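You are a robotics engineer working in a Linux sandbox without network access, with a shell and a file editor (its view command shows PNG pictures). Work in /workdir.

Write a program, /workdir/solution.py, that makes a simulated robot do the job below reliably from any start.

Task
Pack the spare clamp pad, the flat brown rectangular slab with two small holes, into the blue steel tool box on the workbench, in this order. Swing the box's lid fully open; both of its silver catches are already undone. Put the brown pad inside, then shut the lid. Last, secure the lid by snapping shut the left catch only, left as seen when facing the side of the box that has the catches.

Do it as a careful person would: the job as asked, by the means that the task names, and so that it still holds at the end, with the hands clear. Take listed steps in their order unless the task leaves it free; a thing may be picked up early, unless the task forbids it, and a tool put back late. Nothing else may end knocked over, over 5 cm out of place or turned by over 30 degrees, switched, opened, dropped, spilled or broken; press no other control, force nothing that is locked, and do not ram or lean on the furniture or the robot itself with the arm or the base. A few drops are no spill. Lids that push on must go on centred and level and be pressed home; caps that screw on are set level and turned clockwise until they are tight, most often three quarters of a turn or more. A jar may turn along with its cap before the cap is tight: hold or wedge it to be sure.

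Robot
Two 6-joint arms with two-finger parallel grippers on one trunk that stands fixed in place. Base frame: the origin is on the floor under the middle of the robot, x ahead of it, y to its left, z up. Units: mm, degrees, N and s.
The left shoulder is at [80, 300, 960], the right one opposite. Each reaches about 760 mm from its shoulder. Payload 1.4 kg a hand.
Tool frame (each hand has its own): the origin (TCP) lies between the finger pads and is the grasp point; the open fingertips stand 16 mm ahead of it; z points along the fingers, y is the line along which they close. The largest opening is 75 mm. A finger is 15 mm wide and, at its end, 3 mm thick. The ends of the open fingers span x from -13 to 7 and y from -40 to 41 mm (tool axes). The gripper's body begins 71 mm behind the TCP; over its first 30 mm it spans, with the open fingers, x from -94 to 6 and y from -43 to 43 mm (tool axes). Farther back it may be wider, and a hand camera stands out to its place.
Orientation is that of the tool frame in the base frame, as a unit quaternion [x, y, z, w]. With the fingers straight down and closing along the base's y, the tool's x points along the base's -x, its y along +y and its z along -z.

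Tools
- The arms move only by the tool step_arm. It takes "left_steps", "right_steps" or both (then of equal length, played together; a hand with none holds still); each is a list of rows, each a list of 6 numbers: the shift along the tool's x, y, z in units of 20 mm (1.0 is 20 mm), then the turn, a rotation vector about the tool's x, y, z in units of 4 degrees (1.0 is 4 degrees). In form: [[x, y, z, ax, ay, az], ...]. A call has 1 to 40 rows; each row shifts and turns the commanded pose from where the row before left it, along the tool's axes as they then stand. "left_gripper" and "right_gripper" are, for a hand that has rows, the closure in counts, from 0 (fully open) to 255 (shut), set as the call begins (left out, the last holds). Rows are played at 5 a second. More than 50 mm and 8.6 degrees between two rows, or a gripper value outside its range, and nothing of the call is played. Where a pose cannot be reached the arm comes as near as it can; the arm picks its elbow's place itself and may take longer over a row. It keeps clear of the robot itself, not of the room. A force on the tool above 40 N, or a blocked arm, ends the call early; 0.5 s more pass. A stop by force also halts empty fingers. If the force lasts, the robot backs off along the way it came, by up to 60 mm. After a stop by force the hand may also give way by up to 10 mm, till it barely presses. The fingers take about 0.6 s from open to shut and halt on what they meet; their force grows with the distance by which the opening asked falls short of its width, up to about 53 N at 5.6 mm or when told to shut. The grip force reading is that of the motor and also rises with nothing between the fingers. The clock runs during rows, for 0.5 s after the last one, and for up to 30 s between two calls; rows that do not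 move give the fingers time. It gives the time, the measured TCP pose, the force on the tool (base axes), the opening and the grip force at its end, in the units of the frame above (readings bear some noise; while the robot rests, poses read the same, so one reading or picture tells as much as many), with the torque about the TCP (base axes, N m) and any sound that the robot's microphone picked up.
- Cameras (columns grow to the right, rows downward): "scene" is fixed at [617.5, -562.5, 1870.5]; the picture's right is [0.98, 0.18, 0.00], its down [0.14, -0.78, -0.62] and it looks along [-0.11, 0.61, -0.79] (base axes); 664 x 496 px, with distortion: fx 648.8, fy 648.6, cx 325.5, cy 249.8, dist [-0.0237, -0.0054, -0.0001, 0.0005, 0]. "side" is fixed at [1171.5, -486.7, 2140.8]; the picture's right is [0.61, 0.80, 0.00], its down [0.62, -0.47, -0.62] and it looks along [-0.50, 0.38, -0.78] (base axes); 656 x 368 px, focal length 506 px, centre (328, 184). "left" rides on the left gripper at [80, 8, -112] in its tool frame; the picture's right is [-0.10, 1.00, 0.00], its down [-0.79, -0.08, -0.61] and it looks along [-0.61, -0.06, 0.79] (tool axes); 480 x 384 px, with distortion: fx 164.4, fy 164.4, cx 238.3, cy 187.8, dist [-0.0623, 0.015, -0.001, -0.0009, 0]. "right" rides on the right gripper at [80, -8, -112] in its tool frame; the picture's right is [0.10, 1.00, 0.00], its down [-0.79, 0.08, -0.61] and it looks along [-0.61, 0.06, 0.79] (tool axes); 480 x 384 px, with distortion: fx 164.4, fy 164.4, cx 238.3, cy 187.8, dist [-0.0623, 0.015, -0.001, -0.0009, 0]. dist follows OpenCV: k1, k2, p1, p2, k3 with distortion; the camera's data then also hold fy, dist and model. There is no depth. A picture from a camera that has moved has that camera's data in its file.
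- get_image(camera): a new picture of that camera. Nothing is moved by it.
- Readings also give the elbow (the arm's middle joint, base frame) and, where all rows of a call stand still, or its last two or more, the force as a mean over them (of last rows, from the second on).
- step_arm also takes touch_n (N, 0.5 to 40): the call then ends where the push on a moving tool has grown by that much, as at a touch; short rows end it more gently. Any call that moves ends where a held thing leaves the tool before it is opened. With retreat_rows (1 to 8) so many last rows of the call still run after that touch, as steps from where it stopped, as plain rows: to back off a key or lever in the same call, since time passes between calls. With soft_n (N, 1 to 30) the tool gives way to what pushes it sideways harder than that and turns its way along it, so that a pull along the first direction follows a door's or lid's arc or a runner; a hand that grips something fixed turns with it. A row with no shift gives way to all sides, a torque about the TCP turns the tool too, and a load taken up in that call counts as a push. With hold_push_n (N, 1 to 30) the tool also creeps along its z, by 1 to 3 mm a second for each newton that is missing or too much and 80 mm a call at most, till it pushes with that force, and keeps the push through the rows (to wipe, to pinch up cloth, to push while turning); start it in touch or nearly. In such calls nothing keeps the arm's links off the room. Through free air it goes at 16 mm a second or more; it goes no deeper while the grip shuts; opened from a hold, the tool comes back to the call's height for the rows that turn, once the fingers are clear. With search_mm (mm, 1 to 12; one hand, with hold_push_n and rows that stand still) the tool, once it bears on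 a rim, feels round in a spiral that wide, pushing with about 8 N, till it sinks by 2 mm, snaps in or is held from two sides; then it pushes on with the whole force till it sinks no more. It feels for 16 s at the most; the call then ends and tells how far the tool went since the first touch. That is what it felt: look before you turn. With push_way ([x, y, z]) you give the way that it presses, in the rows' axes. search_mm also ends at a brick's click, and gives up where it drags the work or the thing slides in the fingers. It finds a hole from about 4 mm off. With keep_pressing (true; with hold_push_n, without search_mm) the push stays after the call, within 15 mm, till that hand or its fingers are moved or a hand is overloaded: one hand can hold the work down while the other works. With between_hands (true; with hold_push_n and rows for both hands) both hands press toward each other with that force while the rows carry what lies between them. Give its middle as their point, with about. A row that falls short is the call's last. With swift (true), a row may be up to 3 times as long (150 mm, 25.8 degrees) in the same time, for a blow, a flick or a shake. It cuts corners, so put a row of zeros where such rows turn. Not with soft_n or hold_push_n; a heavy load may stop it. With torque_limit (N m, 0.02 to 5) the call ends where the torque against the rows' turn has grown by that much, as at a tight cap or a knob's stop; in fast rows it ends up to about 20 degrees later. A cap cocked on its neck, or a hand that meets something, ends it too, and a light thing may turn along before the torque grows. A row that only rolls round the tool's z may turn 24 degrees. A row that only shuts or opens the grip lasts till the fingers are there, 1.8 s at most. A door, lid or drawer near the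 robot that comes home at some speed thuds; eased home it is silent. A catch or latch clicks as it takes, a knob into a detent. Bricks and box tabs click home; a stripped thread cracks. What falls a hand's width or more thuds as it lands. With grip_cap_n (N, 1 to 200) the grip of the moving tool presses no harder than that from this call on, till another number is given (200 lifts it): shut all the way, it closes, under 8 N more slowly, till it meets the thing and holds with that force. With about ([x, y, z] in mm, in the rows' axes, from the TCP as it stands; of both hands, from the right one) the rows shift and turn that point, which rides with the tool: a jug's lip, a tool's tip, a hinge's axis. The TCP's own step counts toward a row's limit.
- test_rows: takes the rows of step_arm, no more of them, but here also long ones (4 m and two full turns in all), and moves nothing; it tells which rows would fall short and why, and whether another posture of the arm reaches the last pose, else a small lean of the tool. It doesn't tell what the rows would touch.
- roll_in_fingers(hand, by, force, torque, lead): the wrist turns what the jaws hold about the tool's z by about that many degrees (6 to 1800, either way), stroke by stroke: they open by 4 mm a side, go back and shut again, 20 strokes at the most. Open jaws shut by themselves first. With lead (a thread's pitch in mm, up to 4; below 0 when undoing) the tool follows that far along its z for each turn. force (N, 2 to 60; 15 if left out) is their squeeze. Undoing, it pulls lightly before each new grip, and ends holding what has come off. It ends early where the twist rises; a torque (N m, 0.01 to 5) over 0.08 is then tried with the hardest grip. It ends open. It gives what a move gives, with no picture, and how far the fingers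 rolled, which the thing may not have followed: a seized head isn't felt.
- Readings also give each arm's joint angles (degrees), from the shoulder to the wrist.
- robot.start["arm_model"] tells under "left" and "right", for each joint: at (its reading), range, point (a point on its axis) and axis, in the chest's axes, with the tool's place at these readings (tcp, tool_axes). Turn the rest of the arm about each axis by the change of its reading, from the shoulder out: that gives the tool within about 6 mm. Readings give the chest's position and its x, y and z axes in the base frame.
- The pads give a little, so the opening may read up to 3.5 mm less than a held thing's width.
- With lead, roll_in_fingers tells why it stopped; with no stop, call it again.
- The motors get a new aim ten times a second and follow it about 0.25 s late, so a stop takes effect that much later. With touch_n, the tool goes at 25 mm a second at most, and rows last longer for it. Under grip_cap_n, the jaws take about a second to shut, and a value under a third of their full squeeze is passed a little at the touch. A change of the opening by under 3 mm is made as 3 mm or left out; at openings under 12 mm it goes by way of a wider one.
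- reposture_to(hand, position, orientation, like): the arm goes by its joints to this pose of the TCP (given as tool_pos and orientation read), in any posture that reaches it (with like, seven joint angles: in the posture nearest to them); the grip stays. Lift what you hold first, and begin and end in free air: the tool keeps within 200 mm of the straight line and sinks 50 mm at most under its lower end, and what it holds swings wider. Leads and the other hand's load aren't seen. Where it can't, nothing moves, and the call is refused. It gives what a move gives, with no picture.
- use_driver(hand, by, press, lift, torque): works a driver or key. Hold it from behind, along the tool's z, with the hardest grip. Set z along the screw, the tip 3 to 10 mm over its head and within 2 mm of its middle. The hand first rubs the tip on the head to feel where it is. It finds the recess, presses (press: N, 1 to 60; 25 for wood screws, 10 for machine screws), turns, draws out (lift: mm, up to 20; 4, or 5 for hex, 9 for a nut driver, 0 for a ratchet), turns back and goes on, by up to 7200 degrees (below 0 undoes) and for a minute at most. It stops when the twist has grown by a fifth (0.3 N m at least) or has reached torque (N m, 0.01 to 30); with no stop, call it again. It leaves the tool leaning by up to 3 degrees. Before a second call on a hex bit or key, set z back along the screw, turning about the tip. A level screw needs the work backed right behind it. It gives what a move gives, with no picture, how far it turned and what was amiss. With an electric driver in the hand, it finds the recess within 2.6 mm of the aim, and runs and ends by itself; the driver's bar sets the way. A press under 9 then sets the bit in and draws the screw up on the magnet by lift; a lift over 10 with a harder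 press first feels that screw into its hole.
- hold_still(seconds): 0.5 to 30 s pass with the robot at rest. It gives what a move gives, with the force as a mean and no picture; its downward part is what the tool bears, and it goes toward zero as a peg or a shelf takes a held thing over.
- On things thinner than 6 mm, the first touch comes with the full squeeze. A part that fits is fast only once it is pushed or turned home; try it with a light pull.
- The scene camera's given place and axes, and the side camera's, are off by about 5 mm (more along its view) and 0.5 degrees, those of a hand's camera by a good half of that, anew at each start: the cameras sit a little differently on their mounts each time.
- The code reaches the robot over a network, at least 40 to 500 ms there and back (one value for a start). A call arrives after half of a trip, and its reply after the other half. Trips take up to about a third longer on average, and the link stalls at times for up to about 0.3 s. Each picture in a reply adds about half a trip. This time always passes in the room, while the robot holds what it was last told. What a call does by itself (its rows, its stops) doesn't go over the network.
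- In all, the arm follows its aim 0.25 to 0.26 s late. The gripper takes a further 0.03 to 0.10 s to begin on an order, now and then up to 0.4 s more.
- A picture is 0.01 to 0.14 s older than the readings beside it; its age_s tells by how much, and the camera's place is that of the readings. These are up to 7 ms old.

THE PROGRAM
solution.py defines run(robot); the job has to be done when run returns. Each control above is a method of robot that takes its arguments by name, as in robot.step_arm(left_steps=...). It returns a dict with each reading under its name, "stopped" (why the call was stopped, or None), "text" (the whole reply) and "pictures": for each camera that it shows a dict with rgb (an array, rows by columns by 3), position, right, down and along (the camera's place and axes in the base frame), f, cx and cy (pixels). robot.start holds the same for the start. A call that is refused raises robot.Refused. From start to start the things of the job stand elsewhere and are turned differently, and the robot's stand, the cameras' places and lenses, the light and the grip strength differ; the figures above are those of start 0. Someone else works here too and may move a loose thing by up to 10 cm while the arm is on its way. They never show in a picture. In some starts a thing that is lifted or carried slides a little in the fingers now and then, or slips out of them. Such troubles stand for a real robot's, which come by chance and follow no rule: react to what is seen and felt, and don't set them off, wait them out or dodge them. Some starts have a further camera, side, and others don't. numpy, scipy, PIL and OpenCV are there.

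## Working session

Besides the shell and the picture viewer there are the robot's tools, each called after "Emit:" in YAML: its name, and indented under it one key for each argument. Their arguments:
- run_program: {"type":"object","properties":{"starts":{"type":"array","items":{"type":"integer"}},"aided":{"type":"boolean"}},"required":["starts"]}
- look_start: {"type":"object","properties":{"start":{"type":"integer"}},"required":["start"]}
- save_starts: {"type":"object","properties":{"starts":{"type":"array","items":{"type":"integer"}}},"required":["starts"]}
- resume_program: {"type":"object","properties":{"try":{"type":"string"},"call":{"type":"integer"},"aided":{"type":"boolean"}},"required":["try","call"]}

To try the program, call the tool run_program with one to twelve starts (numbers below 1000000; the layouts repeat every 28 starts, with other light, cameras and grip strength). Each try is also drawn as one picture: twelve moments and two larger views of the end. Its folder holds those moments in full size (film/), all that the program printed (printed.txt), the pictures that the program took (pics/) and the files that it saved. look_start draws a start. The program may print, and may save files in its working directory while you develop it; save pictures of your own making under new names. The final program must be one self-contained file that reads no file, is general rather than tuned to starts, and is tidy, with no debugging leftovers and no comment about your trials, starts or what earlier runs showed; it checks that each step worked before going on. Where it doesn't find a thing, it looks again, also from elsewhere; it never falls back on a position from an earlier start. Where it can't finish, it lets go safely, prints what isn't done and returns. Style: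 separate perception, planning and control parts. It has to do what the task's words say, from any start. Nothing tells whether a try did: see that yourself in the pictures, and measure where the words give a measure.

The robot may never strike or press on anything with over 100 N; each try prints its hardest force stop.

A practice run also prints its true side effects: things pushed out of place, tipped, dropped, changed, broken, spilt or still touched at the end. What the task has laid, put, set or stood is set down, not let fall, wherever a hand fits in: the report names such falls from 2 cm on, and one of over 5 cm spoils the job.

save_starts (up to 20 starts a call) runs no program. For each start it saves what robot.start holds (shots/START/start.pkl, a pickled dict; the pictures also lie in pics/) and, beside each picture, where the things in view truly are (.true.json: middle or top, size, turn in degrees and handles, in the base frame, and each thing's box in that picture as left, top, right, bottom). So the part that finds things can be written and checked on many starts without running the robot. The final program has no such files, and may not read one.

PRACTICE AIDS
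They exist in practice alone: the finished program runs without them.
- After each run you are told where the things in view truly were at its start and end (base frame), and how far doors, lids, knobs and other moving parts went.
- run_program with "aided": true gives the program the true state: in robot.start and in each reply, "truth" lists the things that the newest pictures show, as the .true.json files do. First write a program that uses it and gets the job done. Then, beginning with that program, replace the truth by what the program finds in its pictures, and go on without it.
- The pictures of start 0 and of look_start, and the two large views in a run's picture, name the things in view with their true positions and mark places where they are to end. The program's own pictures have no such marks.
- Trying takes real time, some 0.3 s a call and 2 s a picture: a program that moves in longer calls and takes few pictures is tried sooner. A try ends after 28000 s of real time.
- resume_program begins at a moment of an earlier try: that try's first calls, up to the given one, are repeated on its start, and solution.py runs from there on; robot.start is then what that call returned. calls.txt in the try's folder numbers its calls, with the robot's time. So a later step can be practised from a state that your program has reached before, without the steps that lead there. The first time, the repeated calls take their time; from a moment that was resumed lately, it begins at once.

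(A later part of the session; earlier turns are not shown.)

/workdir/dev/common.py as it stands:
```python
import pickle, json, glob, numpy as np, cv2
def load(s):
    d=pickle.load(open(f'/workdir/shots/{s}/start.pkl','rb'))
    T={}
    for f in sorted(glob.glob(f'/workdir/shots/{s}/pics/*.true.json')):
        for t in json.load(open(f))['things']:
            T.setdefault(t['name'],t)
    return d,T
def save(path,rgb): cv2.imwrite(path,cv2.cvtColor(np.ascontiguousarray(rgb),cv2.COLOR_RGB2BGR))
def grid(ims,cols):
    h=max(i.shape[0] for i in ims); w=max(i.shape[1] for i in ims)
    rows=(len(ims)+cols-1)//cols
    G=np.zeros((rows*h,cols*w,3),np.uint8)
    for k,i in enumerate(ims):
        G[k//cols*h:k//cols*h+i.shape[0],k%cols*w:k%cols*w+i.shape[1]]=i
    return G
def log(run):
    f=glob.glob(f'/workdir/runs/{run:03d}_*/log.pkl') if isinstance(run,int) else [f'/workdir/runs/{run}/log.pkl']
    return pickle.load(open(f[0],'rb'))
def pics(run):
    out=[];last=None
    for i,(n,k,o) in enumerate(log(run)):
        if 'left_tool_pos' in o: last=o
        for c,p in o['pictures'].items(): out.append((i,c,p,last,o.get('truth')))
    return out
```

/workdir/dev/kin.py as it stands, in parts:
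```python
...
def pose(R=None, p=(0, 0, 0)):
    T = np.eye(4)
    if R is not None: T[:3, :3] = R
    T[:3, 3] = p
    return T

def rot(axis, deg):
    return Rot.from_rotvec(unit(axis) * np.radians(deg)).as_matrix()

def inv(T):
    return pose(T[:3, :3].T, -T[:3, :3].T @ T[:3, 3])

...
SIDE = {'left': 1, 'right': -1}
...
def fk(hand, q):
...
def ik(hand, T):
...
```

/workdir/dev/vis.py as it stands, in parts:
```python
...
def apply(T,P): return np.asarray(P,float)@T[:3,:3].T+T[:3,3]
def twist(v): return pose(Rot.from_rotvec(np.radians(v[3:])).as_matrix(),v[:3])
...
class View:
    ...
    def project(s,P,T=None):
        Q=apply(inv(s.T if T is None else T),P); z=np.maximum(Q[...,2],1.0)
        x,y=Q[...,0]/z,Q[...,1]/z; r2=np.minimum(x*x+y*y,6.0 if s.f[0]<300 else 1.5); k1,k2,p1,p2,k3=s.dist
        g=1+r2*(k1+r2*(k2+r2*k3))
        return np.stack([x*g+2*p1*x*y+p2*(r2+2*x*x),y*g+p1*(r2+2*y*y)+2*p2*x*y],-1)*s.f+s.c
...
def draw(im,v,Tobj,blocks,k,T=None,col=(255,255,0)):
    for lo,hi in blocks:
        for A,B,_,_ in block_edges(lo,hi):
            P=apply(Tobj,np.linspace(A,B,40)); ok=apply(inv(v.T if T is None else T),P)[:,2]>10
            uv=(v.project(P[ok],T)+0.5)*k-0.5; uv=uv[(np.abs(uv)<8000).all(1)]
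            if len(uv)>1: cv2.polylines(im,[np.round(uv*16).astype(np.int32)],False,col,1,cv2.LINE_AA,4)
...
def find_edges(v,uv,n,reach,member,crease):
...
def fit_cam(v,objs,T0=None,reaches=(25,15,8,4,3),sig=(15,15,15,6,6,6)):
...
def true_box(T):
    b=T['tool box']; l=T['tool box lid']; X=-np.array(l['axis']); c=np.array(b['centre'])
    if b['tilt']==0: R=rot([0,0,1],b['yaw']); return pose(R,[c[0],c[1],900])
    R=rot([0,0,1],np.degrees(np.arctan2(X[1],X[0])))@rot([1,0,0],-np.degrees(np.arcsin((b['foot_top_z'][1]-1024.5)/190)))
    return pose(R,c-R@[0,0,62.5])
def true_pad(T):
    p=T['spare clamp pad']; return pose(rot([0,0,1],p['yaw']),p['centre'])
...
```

View /workdir/view/z.png

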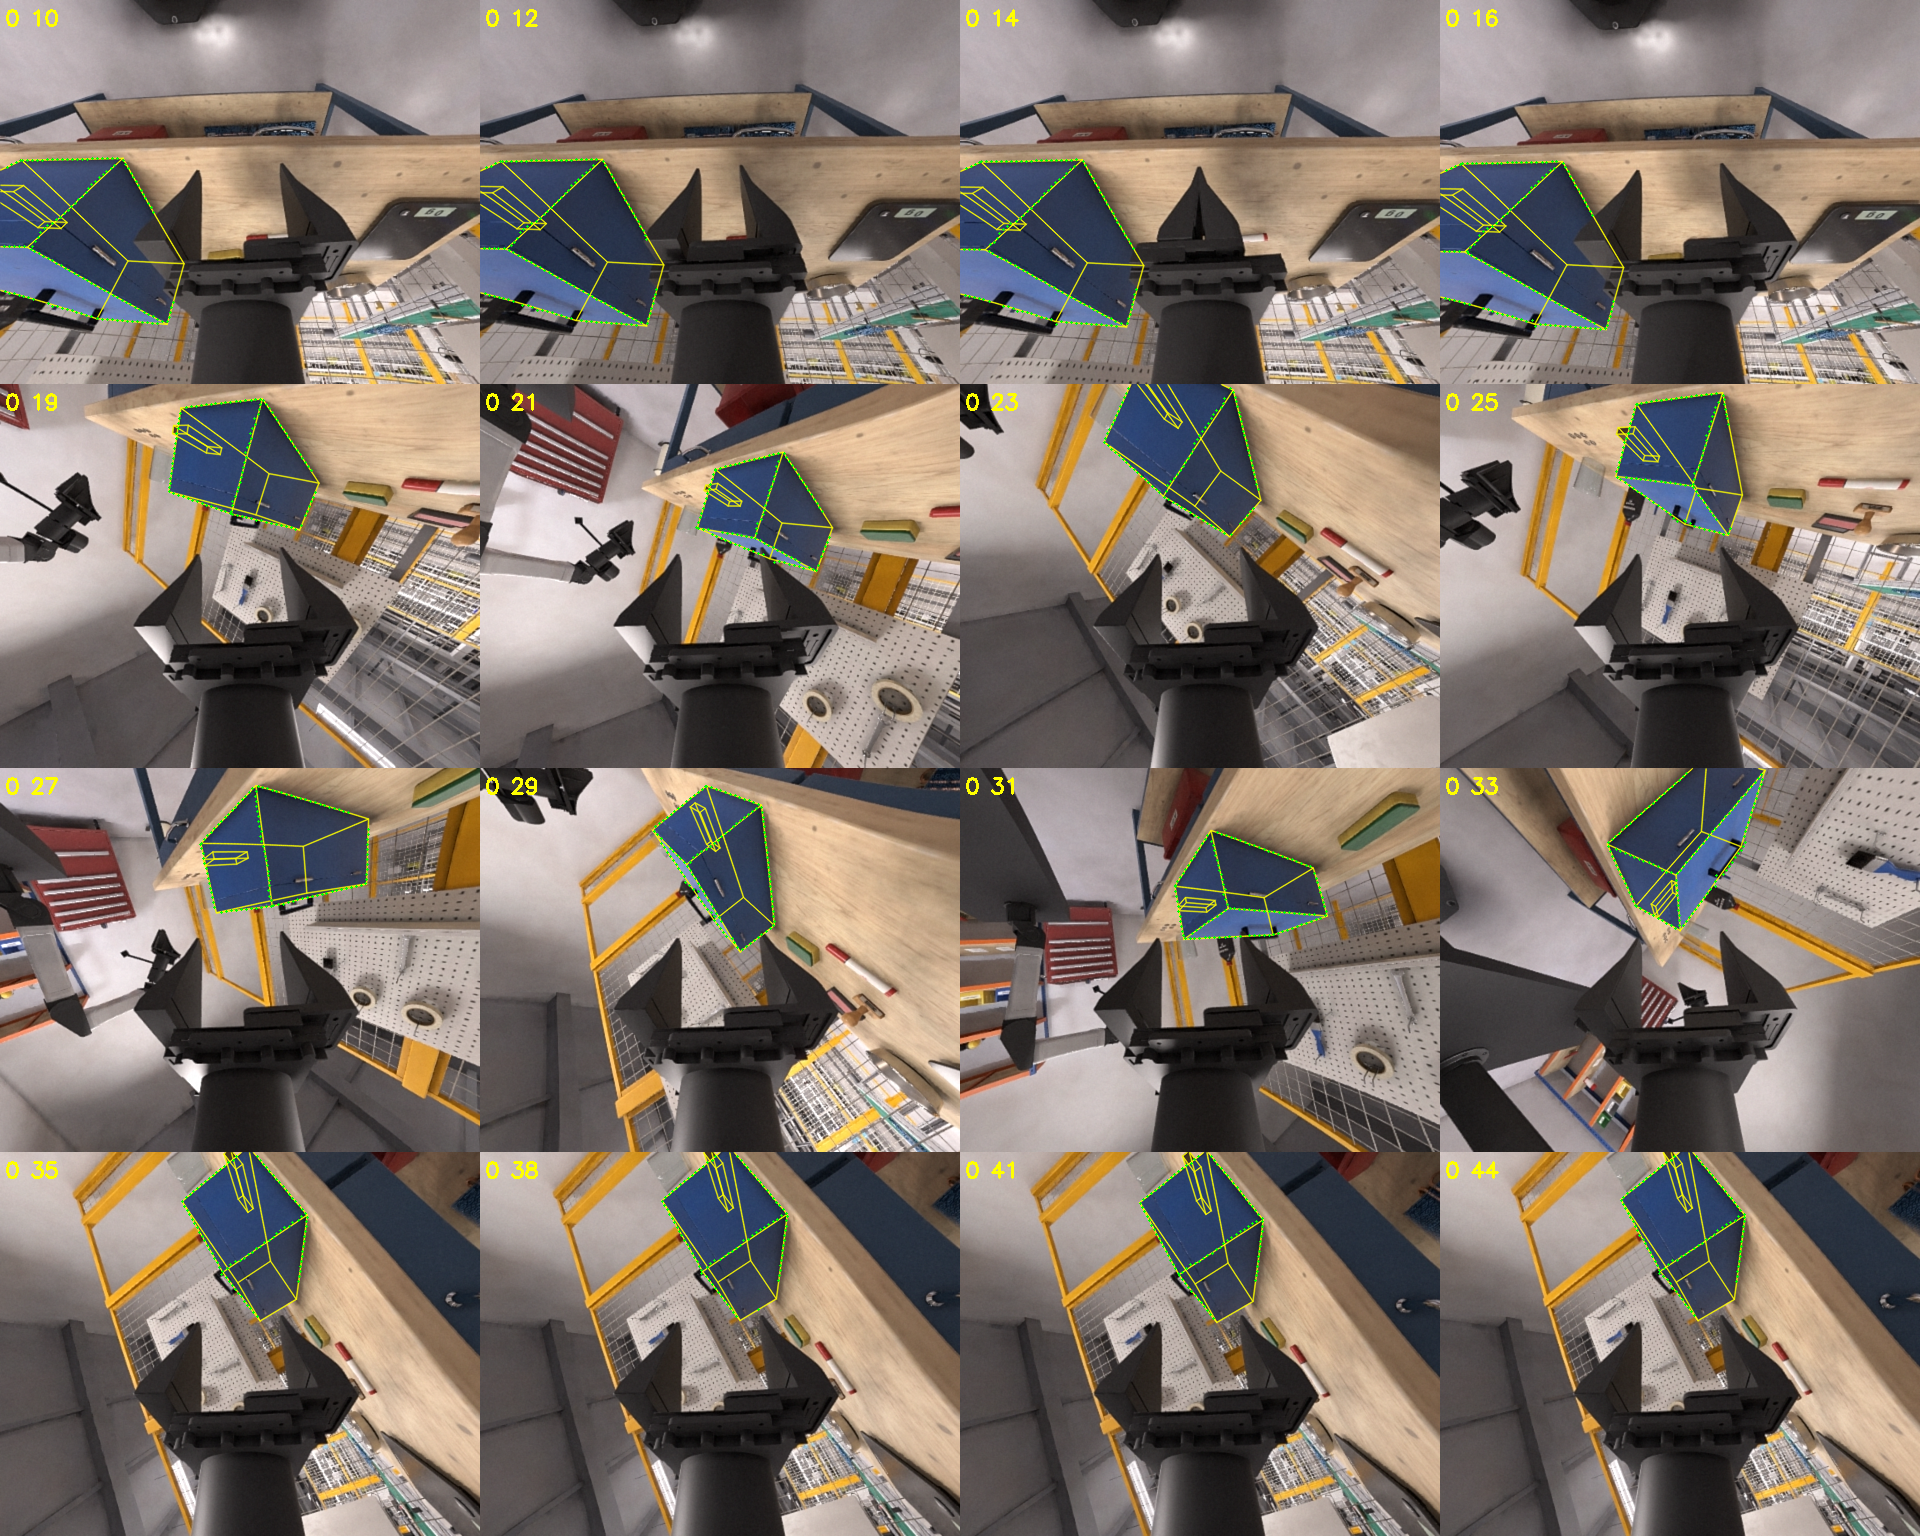

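```bash
cd /workdir/dev; cat > t3.py <<'E'
from common import *; from vis import *
np.set_printoptions(precision=1,suppress=True,linewidth=200)
D=pickle.load(open('calib.pkl','rb'))
def grav(h,q):
    def U(q):
        T,p=fk(h,q); return 1.3*(p[0][2]+p[1][2])/2+1.0*(p[1][2]+p[2][2])/2+0.5*p[2][2]+0.4*p[3][2]+0.7*apply(T,[-44,0,-100])[2]
    return np.array([-(U(q+1e-3*e)-U(q))/np.radians(1e-3)*9.81e-3 for e in np.eye(6)])
for name,sb,sg in [('joints+mount',1e-3,1e-4),('+sag',1e-3,0.3),('+base',1,1e-4),('+both',1,0.3)]:
  print(name)
  for s in [0,3,7]:
    for h in SIDE:
        d=[x for x in D if x[0]==s and x[2]==h and (np.abs(x[7][3])<1).sum()>75]
        Q=[ik(h,x[3])[0] for x in d]; G=[grav(h,q) for q in Q]
        sig=np.r_[[2]*6,[3]*3,[0.3]*3,[5*sb]*3,[0.5*sb]*3,[sg]*6]
        def res(p,raw=False):
            r=[]
            for x,q,g in zip(d,Q,G):
                O=pose(None,[60,300*SIDE[h],960])
                C=O@twist(p[12:18])@inv(O)@fk(h,q+p[:6]+p[18:]*g)[0]@inv(x[3])@x[4]@twist(p[6:12]); E=inv(C)@x[5]
                r.append(np.r_[E[:3,3],np.degrees(Rot.from_matrix(E[:3,:3]).as_rotvec())])
            r=np.array(r)
            return r if raw else np.r_[(r/[1,1,1,.2,.2,.2]).ravel(),p/sig]
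        p=least_squares(res,np.zeros(24),x_scale=sig).x
        print(s,h,len(d),'rms',np.round(np.sqrt((res(p,1)**2).mean(0)),2).tolist(),'dq',p[:6],'mount',p[6:12],'base' ,p[12:18] if sb==1 else '',np.round(p[19:22],2).tolist() if sg>.01 else '')
E
python3 t3.py
```

```text
joints+mount
0 left 17 rms [2.84, 3.88, 3.86, 0.31, 0.18, 0.22] dq [-0.6  1.7 -1.1  2.4 -1.7  2.7] mount [ 3.6  2.  -6.9 -0.1 -0.3 -0.4] base  
0 right 17 rms [0.99, 1.2, 0.69, 0.14, 0.13, 0.24] dq [ 0.5 -0.4  0.3 -0.1  2.2 -1.5] mount [ 3.6 -1.4  2.8 -0.1  0.1 -0.1] base  
3 left 17 rms [1.21, 2.15, 0.91, 0.13, 0.12, 0.14] dq [-0.3 -1.2  1.2 -1.4 -0.1  1.9] mount [ 0.   3.  -1.3 -0.   0.1  0. ] base  
3 right 17 rms [2.38, 2.83, 1.44, 0.15, 0.16, 0.27] dq [-0.2 -1.8  1.6 -1.7  0.3  1.9] mount [ 6.6 -1.8 -1.8 -0.2 -0.1 -0.1] base  
7 left 17 rms [0.56, 0.45, 0.9, 0.1, 0.11, 0.2] dq [ 0.4  0.1 -0.1  0.6  2.4  4.2] mount [ 3.2  1.8 -2.9 -0.6 -0.2 -0.3] base  
7 right 17 rms [1.88, 2.56, 1.36, 0.2, 0.17, 0.2] dq [-0.6  0.5  0.5  1.1 -1.4  2.5] mount [-0.5  4.6 -1.6 -0.2  0.1  0.2] base  
+sag
0 left 17 rms [2.56, 3.09, 4.11, 0.38, 0.22, 0.22] dq [-0.8  2.3 -3.4  2.5 -1.8  2.6] mount [ 2.3  2.1 -6.6  0.  -0.3 -0.4] base  [-0.08, 0.4, -0.25]
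0 right 17 rms [1.02, 1.09, 0.66, 0.12, 0.13, 0.24] dq [ 0.5 -0.5 -0.3 -0.1  2.2 -1.5] mount [ 3.5 -1.9  2.9 -0.1  0.1 -0.1] base  [0.03, 0.09, 0.17]
3 left 17 rms [0.9, 1.67, 0.93, 0.13, 0.13, 0.13] dq [-0.2 -1.7  2.  -1.5 -0.1  1.9] mount [ 1.1  2.5 -1.3 -0.1  0.1  0. ] base  [0.08, -0.17, 0.55]
3 right 17 rms [2.33, 2.21, 1.55, 0.14, 0.16, 0.27] dq [-0.3 -2.1  2.  -1.8  0.3  1.9] mount [ 6.7 -2.9 -1.6 -0.2  0.  -0.1] base  [0.07, -0.13, 0.66]
7 left 17 rms [0.61, 0.54, 0.69, 0.1, 0.11, 0.19] dq [ 0.4 -0.1 -0.5  0.5  2.4  4.2] mount [ 3.5  1.6 -2.8 -0.6 -0.2 -0.4] base  [0.03, 0.06, 0.18]
7 right 17 rms [1.81, 2.11, 1.59, 0.1, 0.16, 0.22] dq [-0.6  0.8 -0.8  1.1 -1.4  2.5] mount [-0.5  4.7 -1.4 -0.2  0.1  0.2] base  [-0.05, 0.24, 0.05]
+base
0 left 17 rms [0.53, 0.44, 0.57, 0.09, 0.13, 0.1] dq [-0.  -0.6  0.2  3.2 -1.6  3.1] mount [-0.4  2.3 -5.6  0.1 -0.1 -0.2] base [11.9  7.7 -5.4 -0.3 -0.2  0. ] 
0 right 17 rms [0.66, 0.51, 0.51, 0.07, 0.13, 0.09] dq [ 0.2  0.2 -0.6  0.5  2.  -1.6] mount [ 1.3  0.4  1.3 -0.1  0.1  0. ] base [-0.7  3.6 -4.6 -0.1 -0.4  0. ] 
3 left 17 rms [0.76, 0.55, 0.47, 0.11, 0.12, 0.09] dq [-0.1 -0.3  0.5 -1.5  0.2  1.9] mount [ 1.   2.2  0.1  0.   0.1 -0. ] base [-5.6  0.1  0.2 -0.1 -0.2  0. ] 
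3 right 17 rms [0.53, 0.6, 0.36, 0.07, 0.11, 0.07] dq [-0.3  0.2  0.3 -1.6  0.1  2.1] mount [ 2.9  0.2 -1.5 -0.2 -0.  -0. ] base [-7.6  0.9 -2.8 -0.3 -0.8 -0. ] 
7 left 17 rms [0.41, 0.32, 0.51, 0.08, 0.08, 0.1] dq [ 0.6  0.3 -0.2  0.7  2.6  4.2] mount [ 2.5  1.8 -2.3 -0.4 -0.1 -0.2] base [ 0.4  0.9 -1.4 -0.3 -0.4 -0. ] 
7 right 17 rms [0.57, 0.51, 0.55, 0.09, 0.13, 0.08] dq [-0.4  0.3 -0.1  2.4 -1.5  3. ] mount [ 1.4  3.2 -1.5 -0.1  0.1  0.1] base [ 8.6 -3.9 -5.2 -0.3 -0.8 -0. ] 
+both
0 left 17 rms [0.5, 0.44, 0.51, 0.1, 0.12, 0.09] dq [-0.1 -0.7 -0.1  3.2 -1.6  3.1] mount [-0.3  2.1 -5.6  0.1 -0.1 -0.2] base [12.2  7.7 -5.5 -0.3 -0.2  0. ] [0.02, 0.06, 0.12]
0 right 17 rms [0.59, 0.46, 0.43, 0.06, 0.13, 0.08] dq [ 0.2 -0.  -0.9  0.3  2.  -1.6] mount [ 1.2 -0.2  1.4 -0.1  0.1  0. ] base [-0.4  3.8 -3.4 -0.1 -0.5  0. ] [0.03, 0.11, 0.16]
3 left 17 rms [0.74, 0.54, 0.4, 0.11, 0.11, 0.09] dq [-0.1 -0.4  0.1 -1.5  0.1  1.9] mount [ 1.2  2.  -0.  -0.   0.1 -0. ] base [-5.2  0.2  0.2 -0.1 -0.3  0. ] [0.02, 0.07, 0.13]
3 right 17 rms [0.51, 0.6, 0.32, 0.06, 0.1, 0.07] dq [-0.3  0.1 -0.2 -1.7  0.1  2.1] mount [ 2.8 -0.  -1.4 -0.2  0.  -0. ] base [-7.5  1.1 -2.4 -0.2 -0.9 -0. ] [0.01, 0.11, 0.08]
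7 left 17 rms [0.43, 0.32, 0.43, 0.08, 0.08, 0.09] dq [ 0.6  0.2 -0.3  0.7  2.5  4.2] mount [ 2.6  1.7 -2.3 -0.4 -0.1 -0.2] base [ 0.7  0.9 -1.4 -0.3 -0.5 -0. ] [0.01, 0.02, 0.14]
7 right 17 rms [0.58, 0.51, 0.51, 0.06, 0.12, 0.08] dq [-0.4  0.2 -0.4  2.2 -1.5  3. ] mount [ 1.3  2.8 -1.4 -0.1  0.2  0.2] base [ 8.7 -3.6 -4.6 -0.2 -0.9 -0. ] [0.01, 0.08, 0.17]
```

```bash
cd /workdir/dev; cat > t4.py <<'E'
from common import *; from vis import *
P={x[0]:x for x in pics('004_start3')}
ims=[]
for i in [53,57]:
    v=View(P[i][2]); im=(255*(v.rgb[150:320,100:370]/255.)**0.6).astype(np.uint8); im=cv2.resize(im,None,fx=3.5,fy=3.5,interpolation=cv2.INTER_CUBIC); ims.append(im)
G=[([-94,-43,-101],[6,43,-71]),([-13,37.5,0],[7,41,16]),([-13,-41,0],[7,-37.5,16]),([79,-9,-113],[81,-7,-111]),([-45,-1,-167],[-43,1,-165])]
def crop(p,l,h,k=4.5):
    v=View(p); M=pose(Rot.from_quat(l[h+'_orientation']).as_matrix(),l[h+'_tool_pos']); v.rgb=(255*(v.rgb/255.)**0.6).astype(np.uint8); im=big(v,k); draw(im,v,M,G,k); c=(v.project(apply(M,[-30,0,-110]))*k).astype(int)
    return im[max(0,c[1]-300):c[1]+300,max(0,c[0]-470):c[0]+470]
Q={x[0]:x for x in pics(3)}
ims.append(crop(Q[17][2],Q[17][3],'right',2.2)); ims.append(crop(Q[24][2],Q[24][3],'right',2.2))
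d,T=load(6); ims.append(crop(d['pictures']['scene'],d,'right',4))
d,T=load(14); ims.append(crop(d['pictures']['scene'],d,'left',4))
save('../view/z.png',grid(ims,2))
E
python3 t4.py
```

```text
(no output)
```

View /workdir/view/z.png

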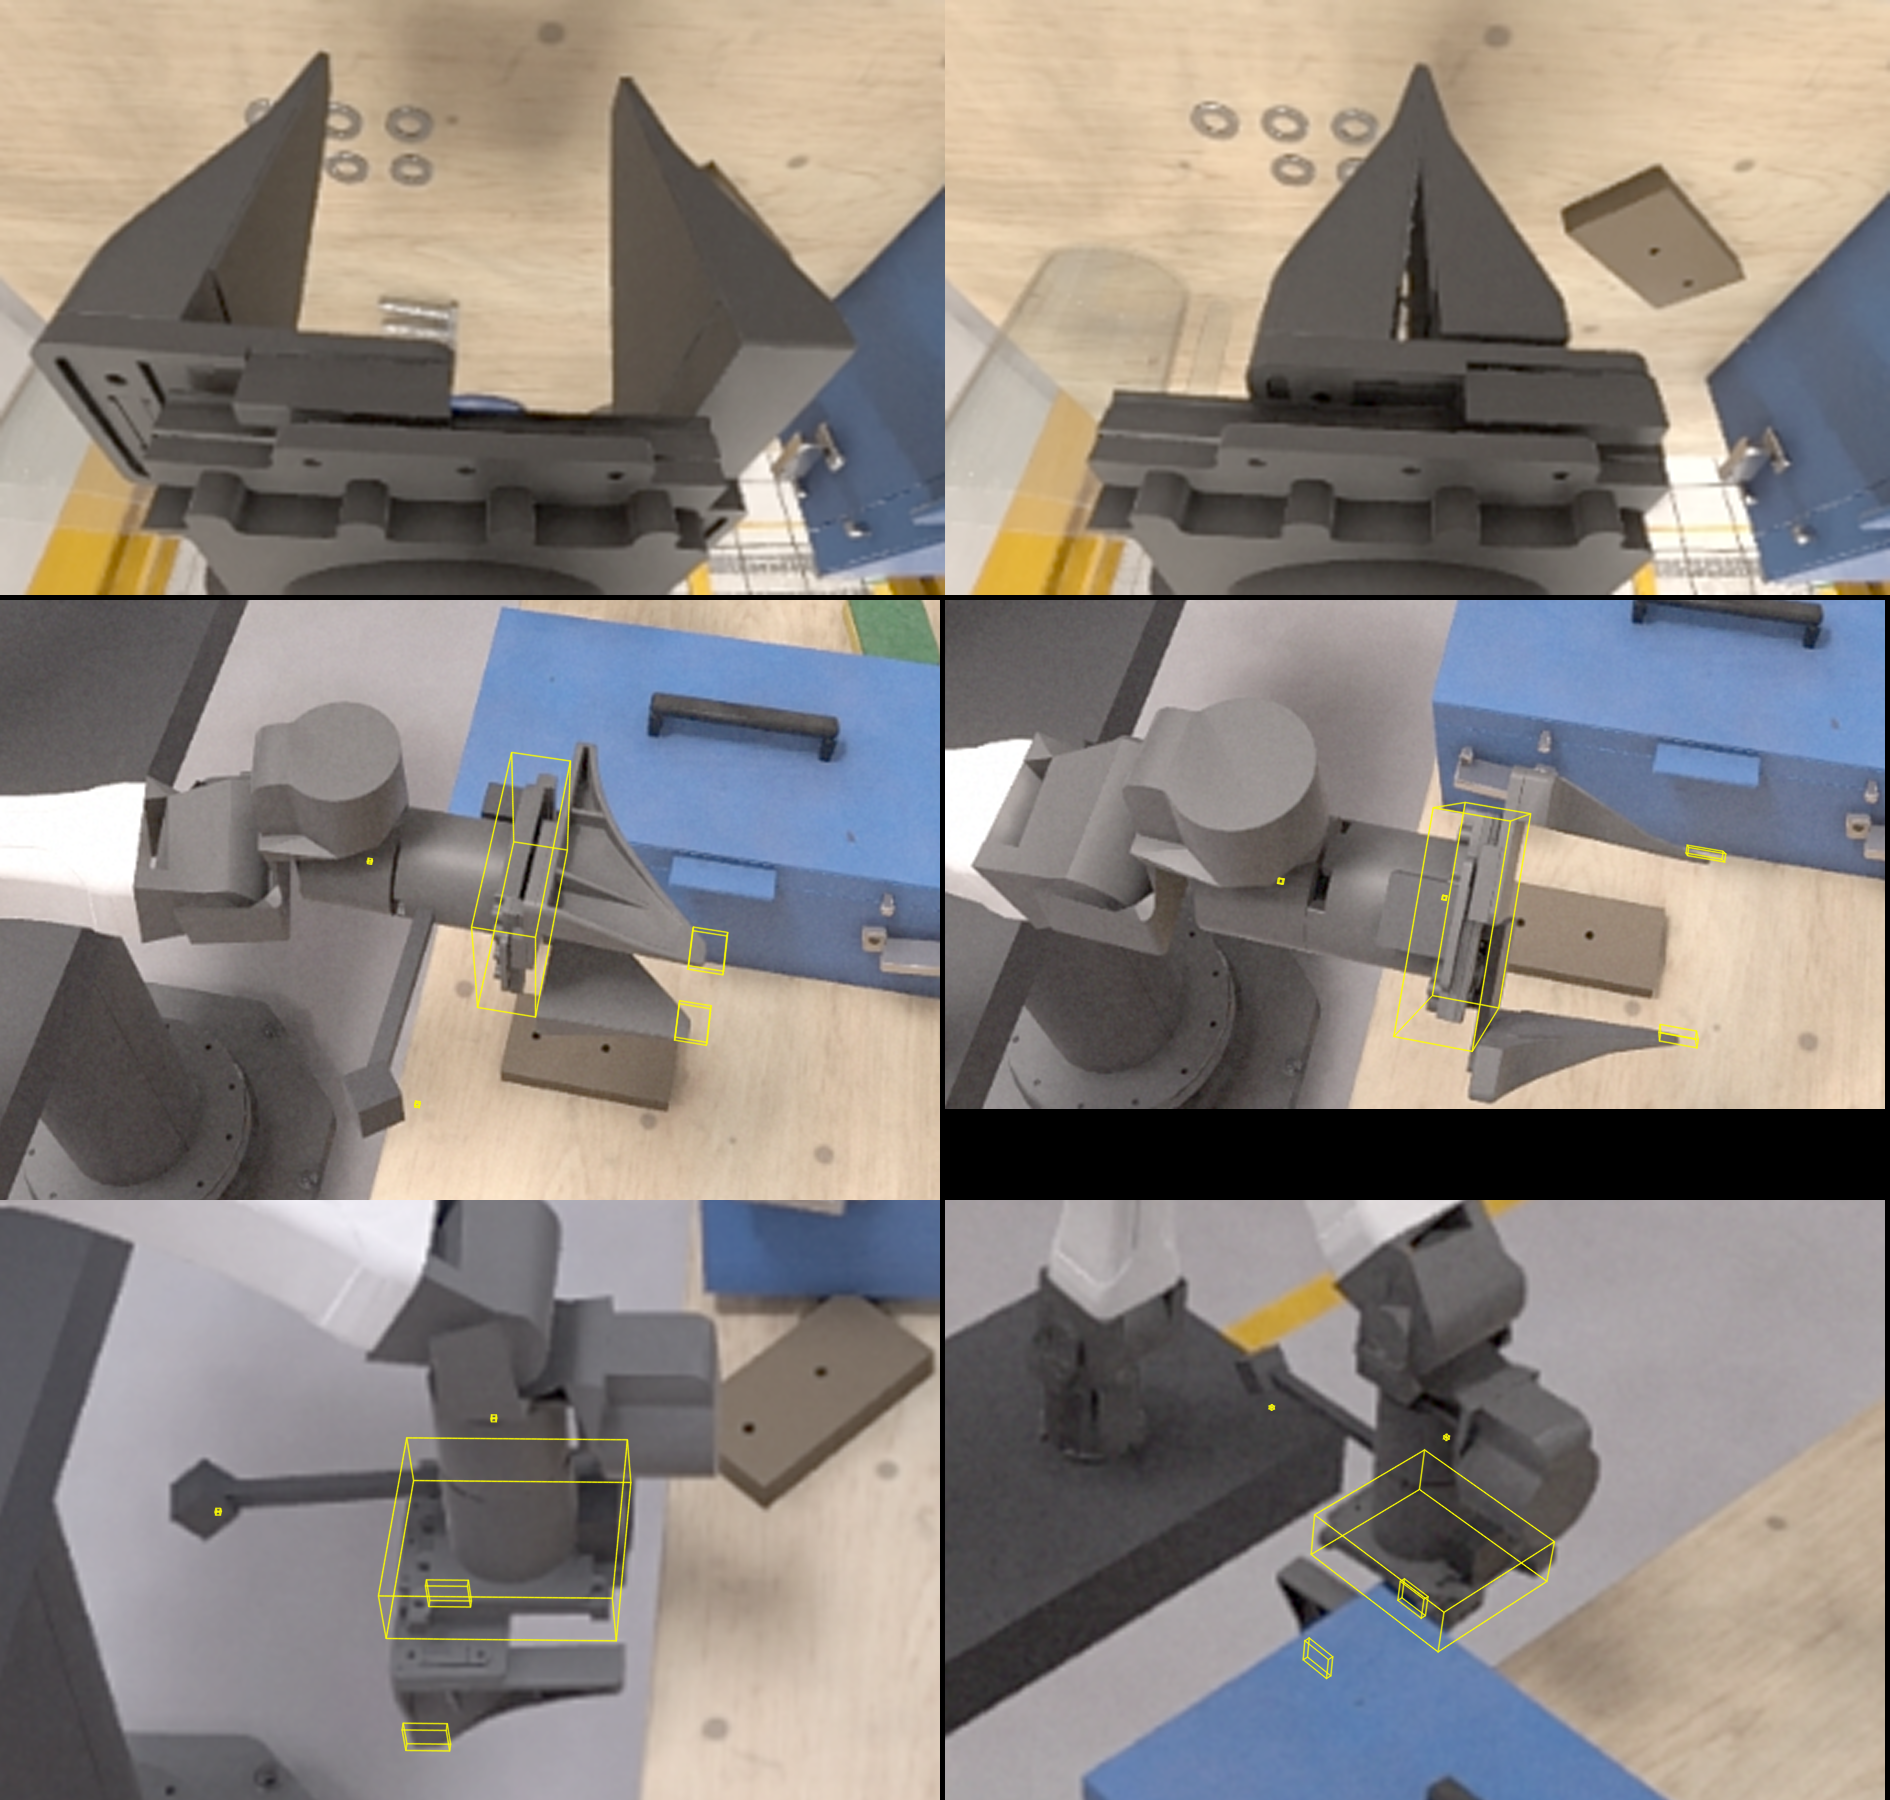

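```bash
cd /workdir/dev; cat > t5.py <<'E'
from common import *; from vis import *
from scipy.sparse import lil_matrix
np.set_printoptions(precision=1,suppress=True,linewidth=200)
ZO=np.array([13,4,-5,-14,-23,-32,-41,-50.]); ZI=np.array([11,2,-8,-18,-28,-38.])
p0=np.r_[[6]*8,[2,3.5,5.5,9,13,17,21,24],[-9,-15,-22,-31,-42,-55],[0]*6].astype(float)
def curves(p,op):
    out=[]
    for s in(-1,1):
        z=np.linspace(ZO[0],ZO[-1],22); f=lambda a:np.interp(-z,-ZO,a)
        out.append((np.c_[f(p[:8]),s*(op/2+f(p[8:16])),z],s))
        z=np.linspace(ZI[0],ZI[-1],12); f=lambda a:np.interp(-z,-ZI,a)
        if op>20: out.append((np.c_[f(p[16:22]),s*(op/2+f(p[22:28])),z],-s))
    return out
dark=lambda c:np.clip((95-c.max(-1))/20,0,1)*np.clip((24-np.ptp(c,axis=-1))/8,0,1)
I=[];keys={}
def add(s,h,p,l):
    v=View(p); M=pose(Rot.from_quat(l[h+'_orientation']).as_matrix(),l[h+'_tool_pos']); I.append((keys.setdefault((s,h),len(keys)),v,inv(M)@v.T,min(l[h+'_opening'],75) if l[h+'_opening']<74 else 75,h))
for s in [0,3,7]:
    for i,c,p,l,t in pics(f'004_start{s}'):
        if i in (10,12,14,53,55,57): add(s,c,p,l)
for s in range(40):
    d,T=load(s)
    for h in SIDE: add(s,h,d['pictures'][h],d)
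for h in SIDE:
    A=np.array([x[2] for x in I if x[4]==h]); print(np.round(A.mean(0),4).tolist(),A.std(0).max())
mount=np.zeros((len(keys),6)); p=p0.copy(); sig=np.array([3,3,3,.3,.3,.3])
for reach in (14,10,8,6,4,3,3,2,2):
    n=28+6*len(keys); H=np.zeros((n,n)); g=np.zeros(n); allr=[];O=[]
    for k,v,C,op,h in I:
        T=C@twist(mount[k]); N=[]
        for P,s in curves(p,op):
            uv=v.project(P,T); t=np.gradient(uv,axis=0); nn=t[:,::-1]*[1,-1]/np.linalg.norm(t,axis=1)[:,None]; N.append(nn*np.sign(nn[:,:1]*s))
        N=np.vstack(N); f=lambda x:v.project(np.vstack([c[0] for c in curves(x[:28],op)]),C@twist(x[28:]))
        x=np.r_[p,mount[k]]; uv=f(x); U,ok=find_edges(v,uv,N,reach,dark,np.zeros(len(N),bool)); O.append((uv,U[ok]))
        r=((uv-U)*N).sum(1); J=np.column_stack([((f(x+1e-3*e)-uv)*N).sum(1)/1e-3 for e in np.eye(34)])
        sc=reach/4; w=ok/(1+(r/sc)**2)**2/max(sc,0.5)**2; idx=np.r_[0:28,28+6*k:34+6*k]
        H[np.ix_(idx,idx)]+=J.T@(J*w[:,None]); g[idx]+=J.T@(w*r); allr+=list(r[ok])
    S=np.r_[[5]*16,[10]*6,[.3,.3,.5,1,2,2],np.tile(sig,len(keys))]; x=np.r_[p-p0,mount.ravel()]
    dx=-np.linalg.solve(H+np.diag(S**-2.),g+x/S**2); p+=dx[:28]; mount+=dx[28:].reshape(-1,6)
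    print(reach,len(allr),np.round(np.median(np.abs(allr)),2))
print('xo',p[:8],'t',p[8:16],'xi',p[16:22],'ti',p[22:]); print(mount[:6],list(keys)[:6],mount.std(0),mount.mean(0))
ims=[]
for j in [0,2,4,30,41,52]:
    im=big(I[j][1],3)
    for u in O[j][0]: cv2.circle(im,tuple((u*3+1).round().astype(int)),2,(255,255,0),-1)
    ims.append(im[450:850,300:1100])
save('../view/z.png',grid(ims,2))
E
python3 t5.py
```

```text
[[-0.0978, -0.787, -0.6091, 79.9673], [0.9952, -0.0773, -0.0599, 7.9513], [0.0001, -0.612, 0.7908, -111.663], [0.0, 0.0, 0.0, 1.0]] 0.5998387638476865
[[0.0978, -0.7871, -0.6091, 80.0223], [0.9952, 0.0773, 0.0599, -8.0165], [-0.0001, -0.612, 0.7908, -112.4437], [0.0, 0.0, 0.0, 1.0]] 0.9779545734212405
14 5801 2.16
10 5754 0.48
8 5675 0.3
6 5582 0.23
4 5491 0.19
3 5418 0.16
3 5409 0.15
2 5282 0.14
2 5278 0.13
xo [7.4 7.9 7.9 8.  8.4 8.4 8.4 8.6] t [ 1.9  3.3  4.8  6.4  9.5 13.2 17.  20.5] xi [ -6.8 -14.8 -22.1 -31.4 -39.6 -50. ] ti [-0.3 -0.4 -0.3  0.3  0.7  1.8]
[[-0.6  1.4 -5.2  0.1  0.1 -0.3]
 [ 0.  -0.6  3.8  0.   0.1 -0.1]
 [ 0.2  1.6  1.1  0.1  0.2  0.2]
 [ 3.4 -2.  -1.3 -0.1  0.1  0.1]
 [ 2.   1.1 -1.6 -0.2  0.5 -0.2]
 [ 1.7  2.4  0.1 -0.1  0.2  0. ]] [(0, 'left'), (0, 'right'), (3, 'left'), (3, 'right'), (7, 'left'), (7, 'right')] [1.7 1.7 3.3 0.1 0.1 0.1] [0.4 0.1 0.1 0.  0.1 0. ]
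```

View /workdir/view/z.png

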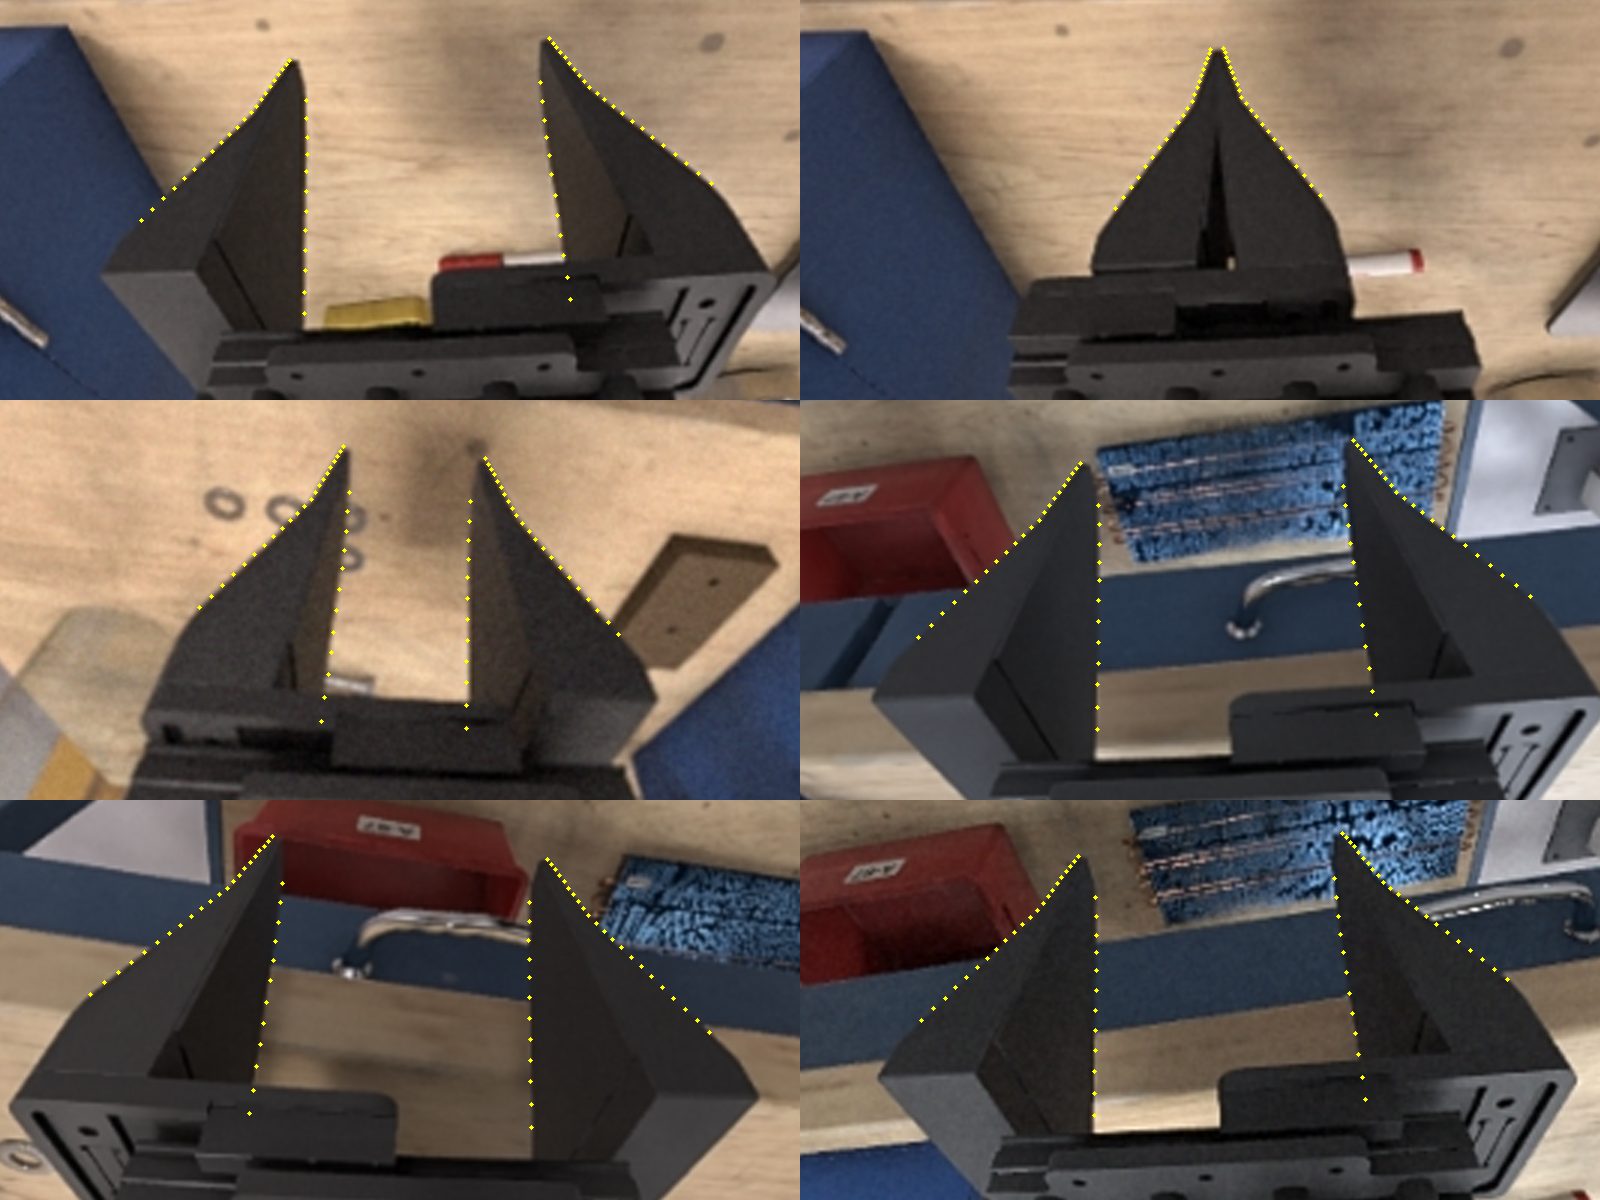

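```bash
cd /workdir/dev; cat > t6.py <<'E'
from common import *; from vis import *
np.set_printoptions(precision=2,suppress=True,linewidth=200)
for s in [0,3,7]:
  for h in SIDE:
    A=np.array([(inv(pose(Rot.from_quat(l[h+'_orientation']).as_matrix(),l[h+'_tool_pos']))@View(p).T)[:3,3] for i,c,p,l,t in pics(f'004_start{s}') if c==h]); print(A[0],A[1:].mean(0),A[1:].std(0))
PARTS=[([-35,-121,141],[35,-95,145]),([-62,-8,177],[62,8,188]),([-62,-6,155],[-50,6,177]),([-114,-110,128],[-106,-95,136]),([-190,-95,125],[190,95,125])]
CATCH=[([-15,-30,14],[-9,-3,66]),([-8,-9,-8],[8,0,12]),([-9,-9,52],[8,-3,60])]
ims=[]
def show(v,T,c,k,sig=None,half=(150,100)):
    B=true_box(T); o=[(B,[-190,-95,0],[190,95,155],blue)]
    kw=dict(sig=sig) if sig else {}
    Tc=fit_cam(v,o,reaches=(25,15,8),**kw)[0]; Tc=fit_cam(v,o+[(true_pad(T),*PAD,brown)],Tc,reaches=(8,5,4,3,3),**kw)[0]
    v.rgb=(255*(v.rgb/255.)**0.7).astype(np.uint8)
    im=big(v,k); draw(im,v,B,PARTS,k,Tc); draw(im,v,B@pose(rot([0,-1,0],80),[-110,-95,89]),CATCH,k,Tc,(255,0,0))
    u=(v.project(apply(B,c),Tc)*k).astype(int); ims.append(im[max(0,u[1]-280):u[1]+280,max(0,u[0]-400):u[0]+400])
d,T=load(0); P={x[0]:x for x in pics(3)}
show(View(P[10][2]),T,[-110,-95,115],4)
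show(View(P[20][2]),T,[-40,-60,130],6)
show(View(d['pictures']['scene']),T,[-70,-70,140],4.5,(8,8,15,1,1,1))
d,T=load(7); show(View(d['pictures']['scene']),T,[-70,-70,140],5,(8,8,15,1,1,1))
save('../view/z.png',grid(ims,2))
E
python3 t6.py
```

```text
[  79.91    7.46 -111.57] [  79.87    7.4  -111.26] [0.22 0.23 0.34]
[  81.43   -7.17 -112.75] [  80.08   -6.82 -112.58] [0.75 0.37 0.32]
[  80.02    8.73 -111.7 ] [  79.88    8.31 -112.01] [0.38 0.29 0.21]
[  79.11   -8.69 -112.39] [  78.94   -8.71 -111.81] [0.46 0.56 0.41]
[  78.83    7.22 -111.98] [  79.62    7.76 -111.13] [0.31 0.24 0.38]
[  81.41   -8.5  -112.52] [  80.22   -7.98 -112.9 ] [0.56 0.51 0.26]
```

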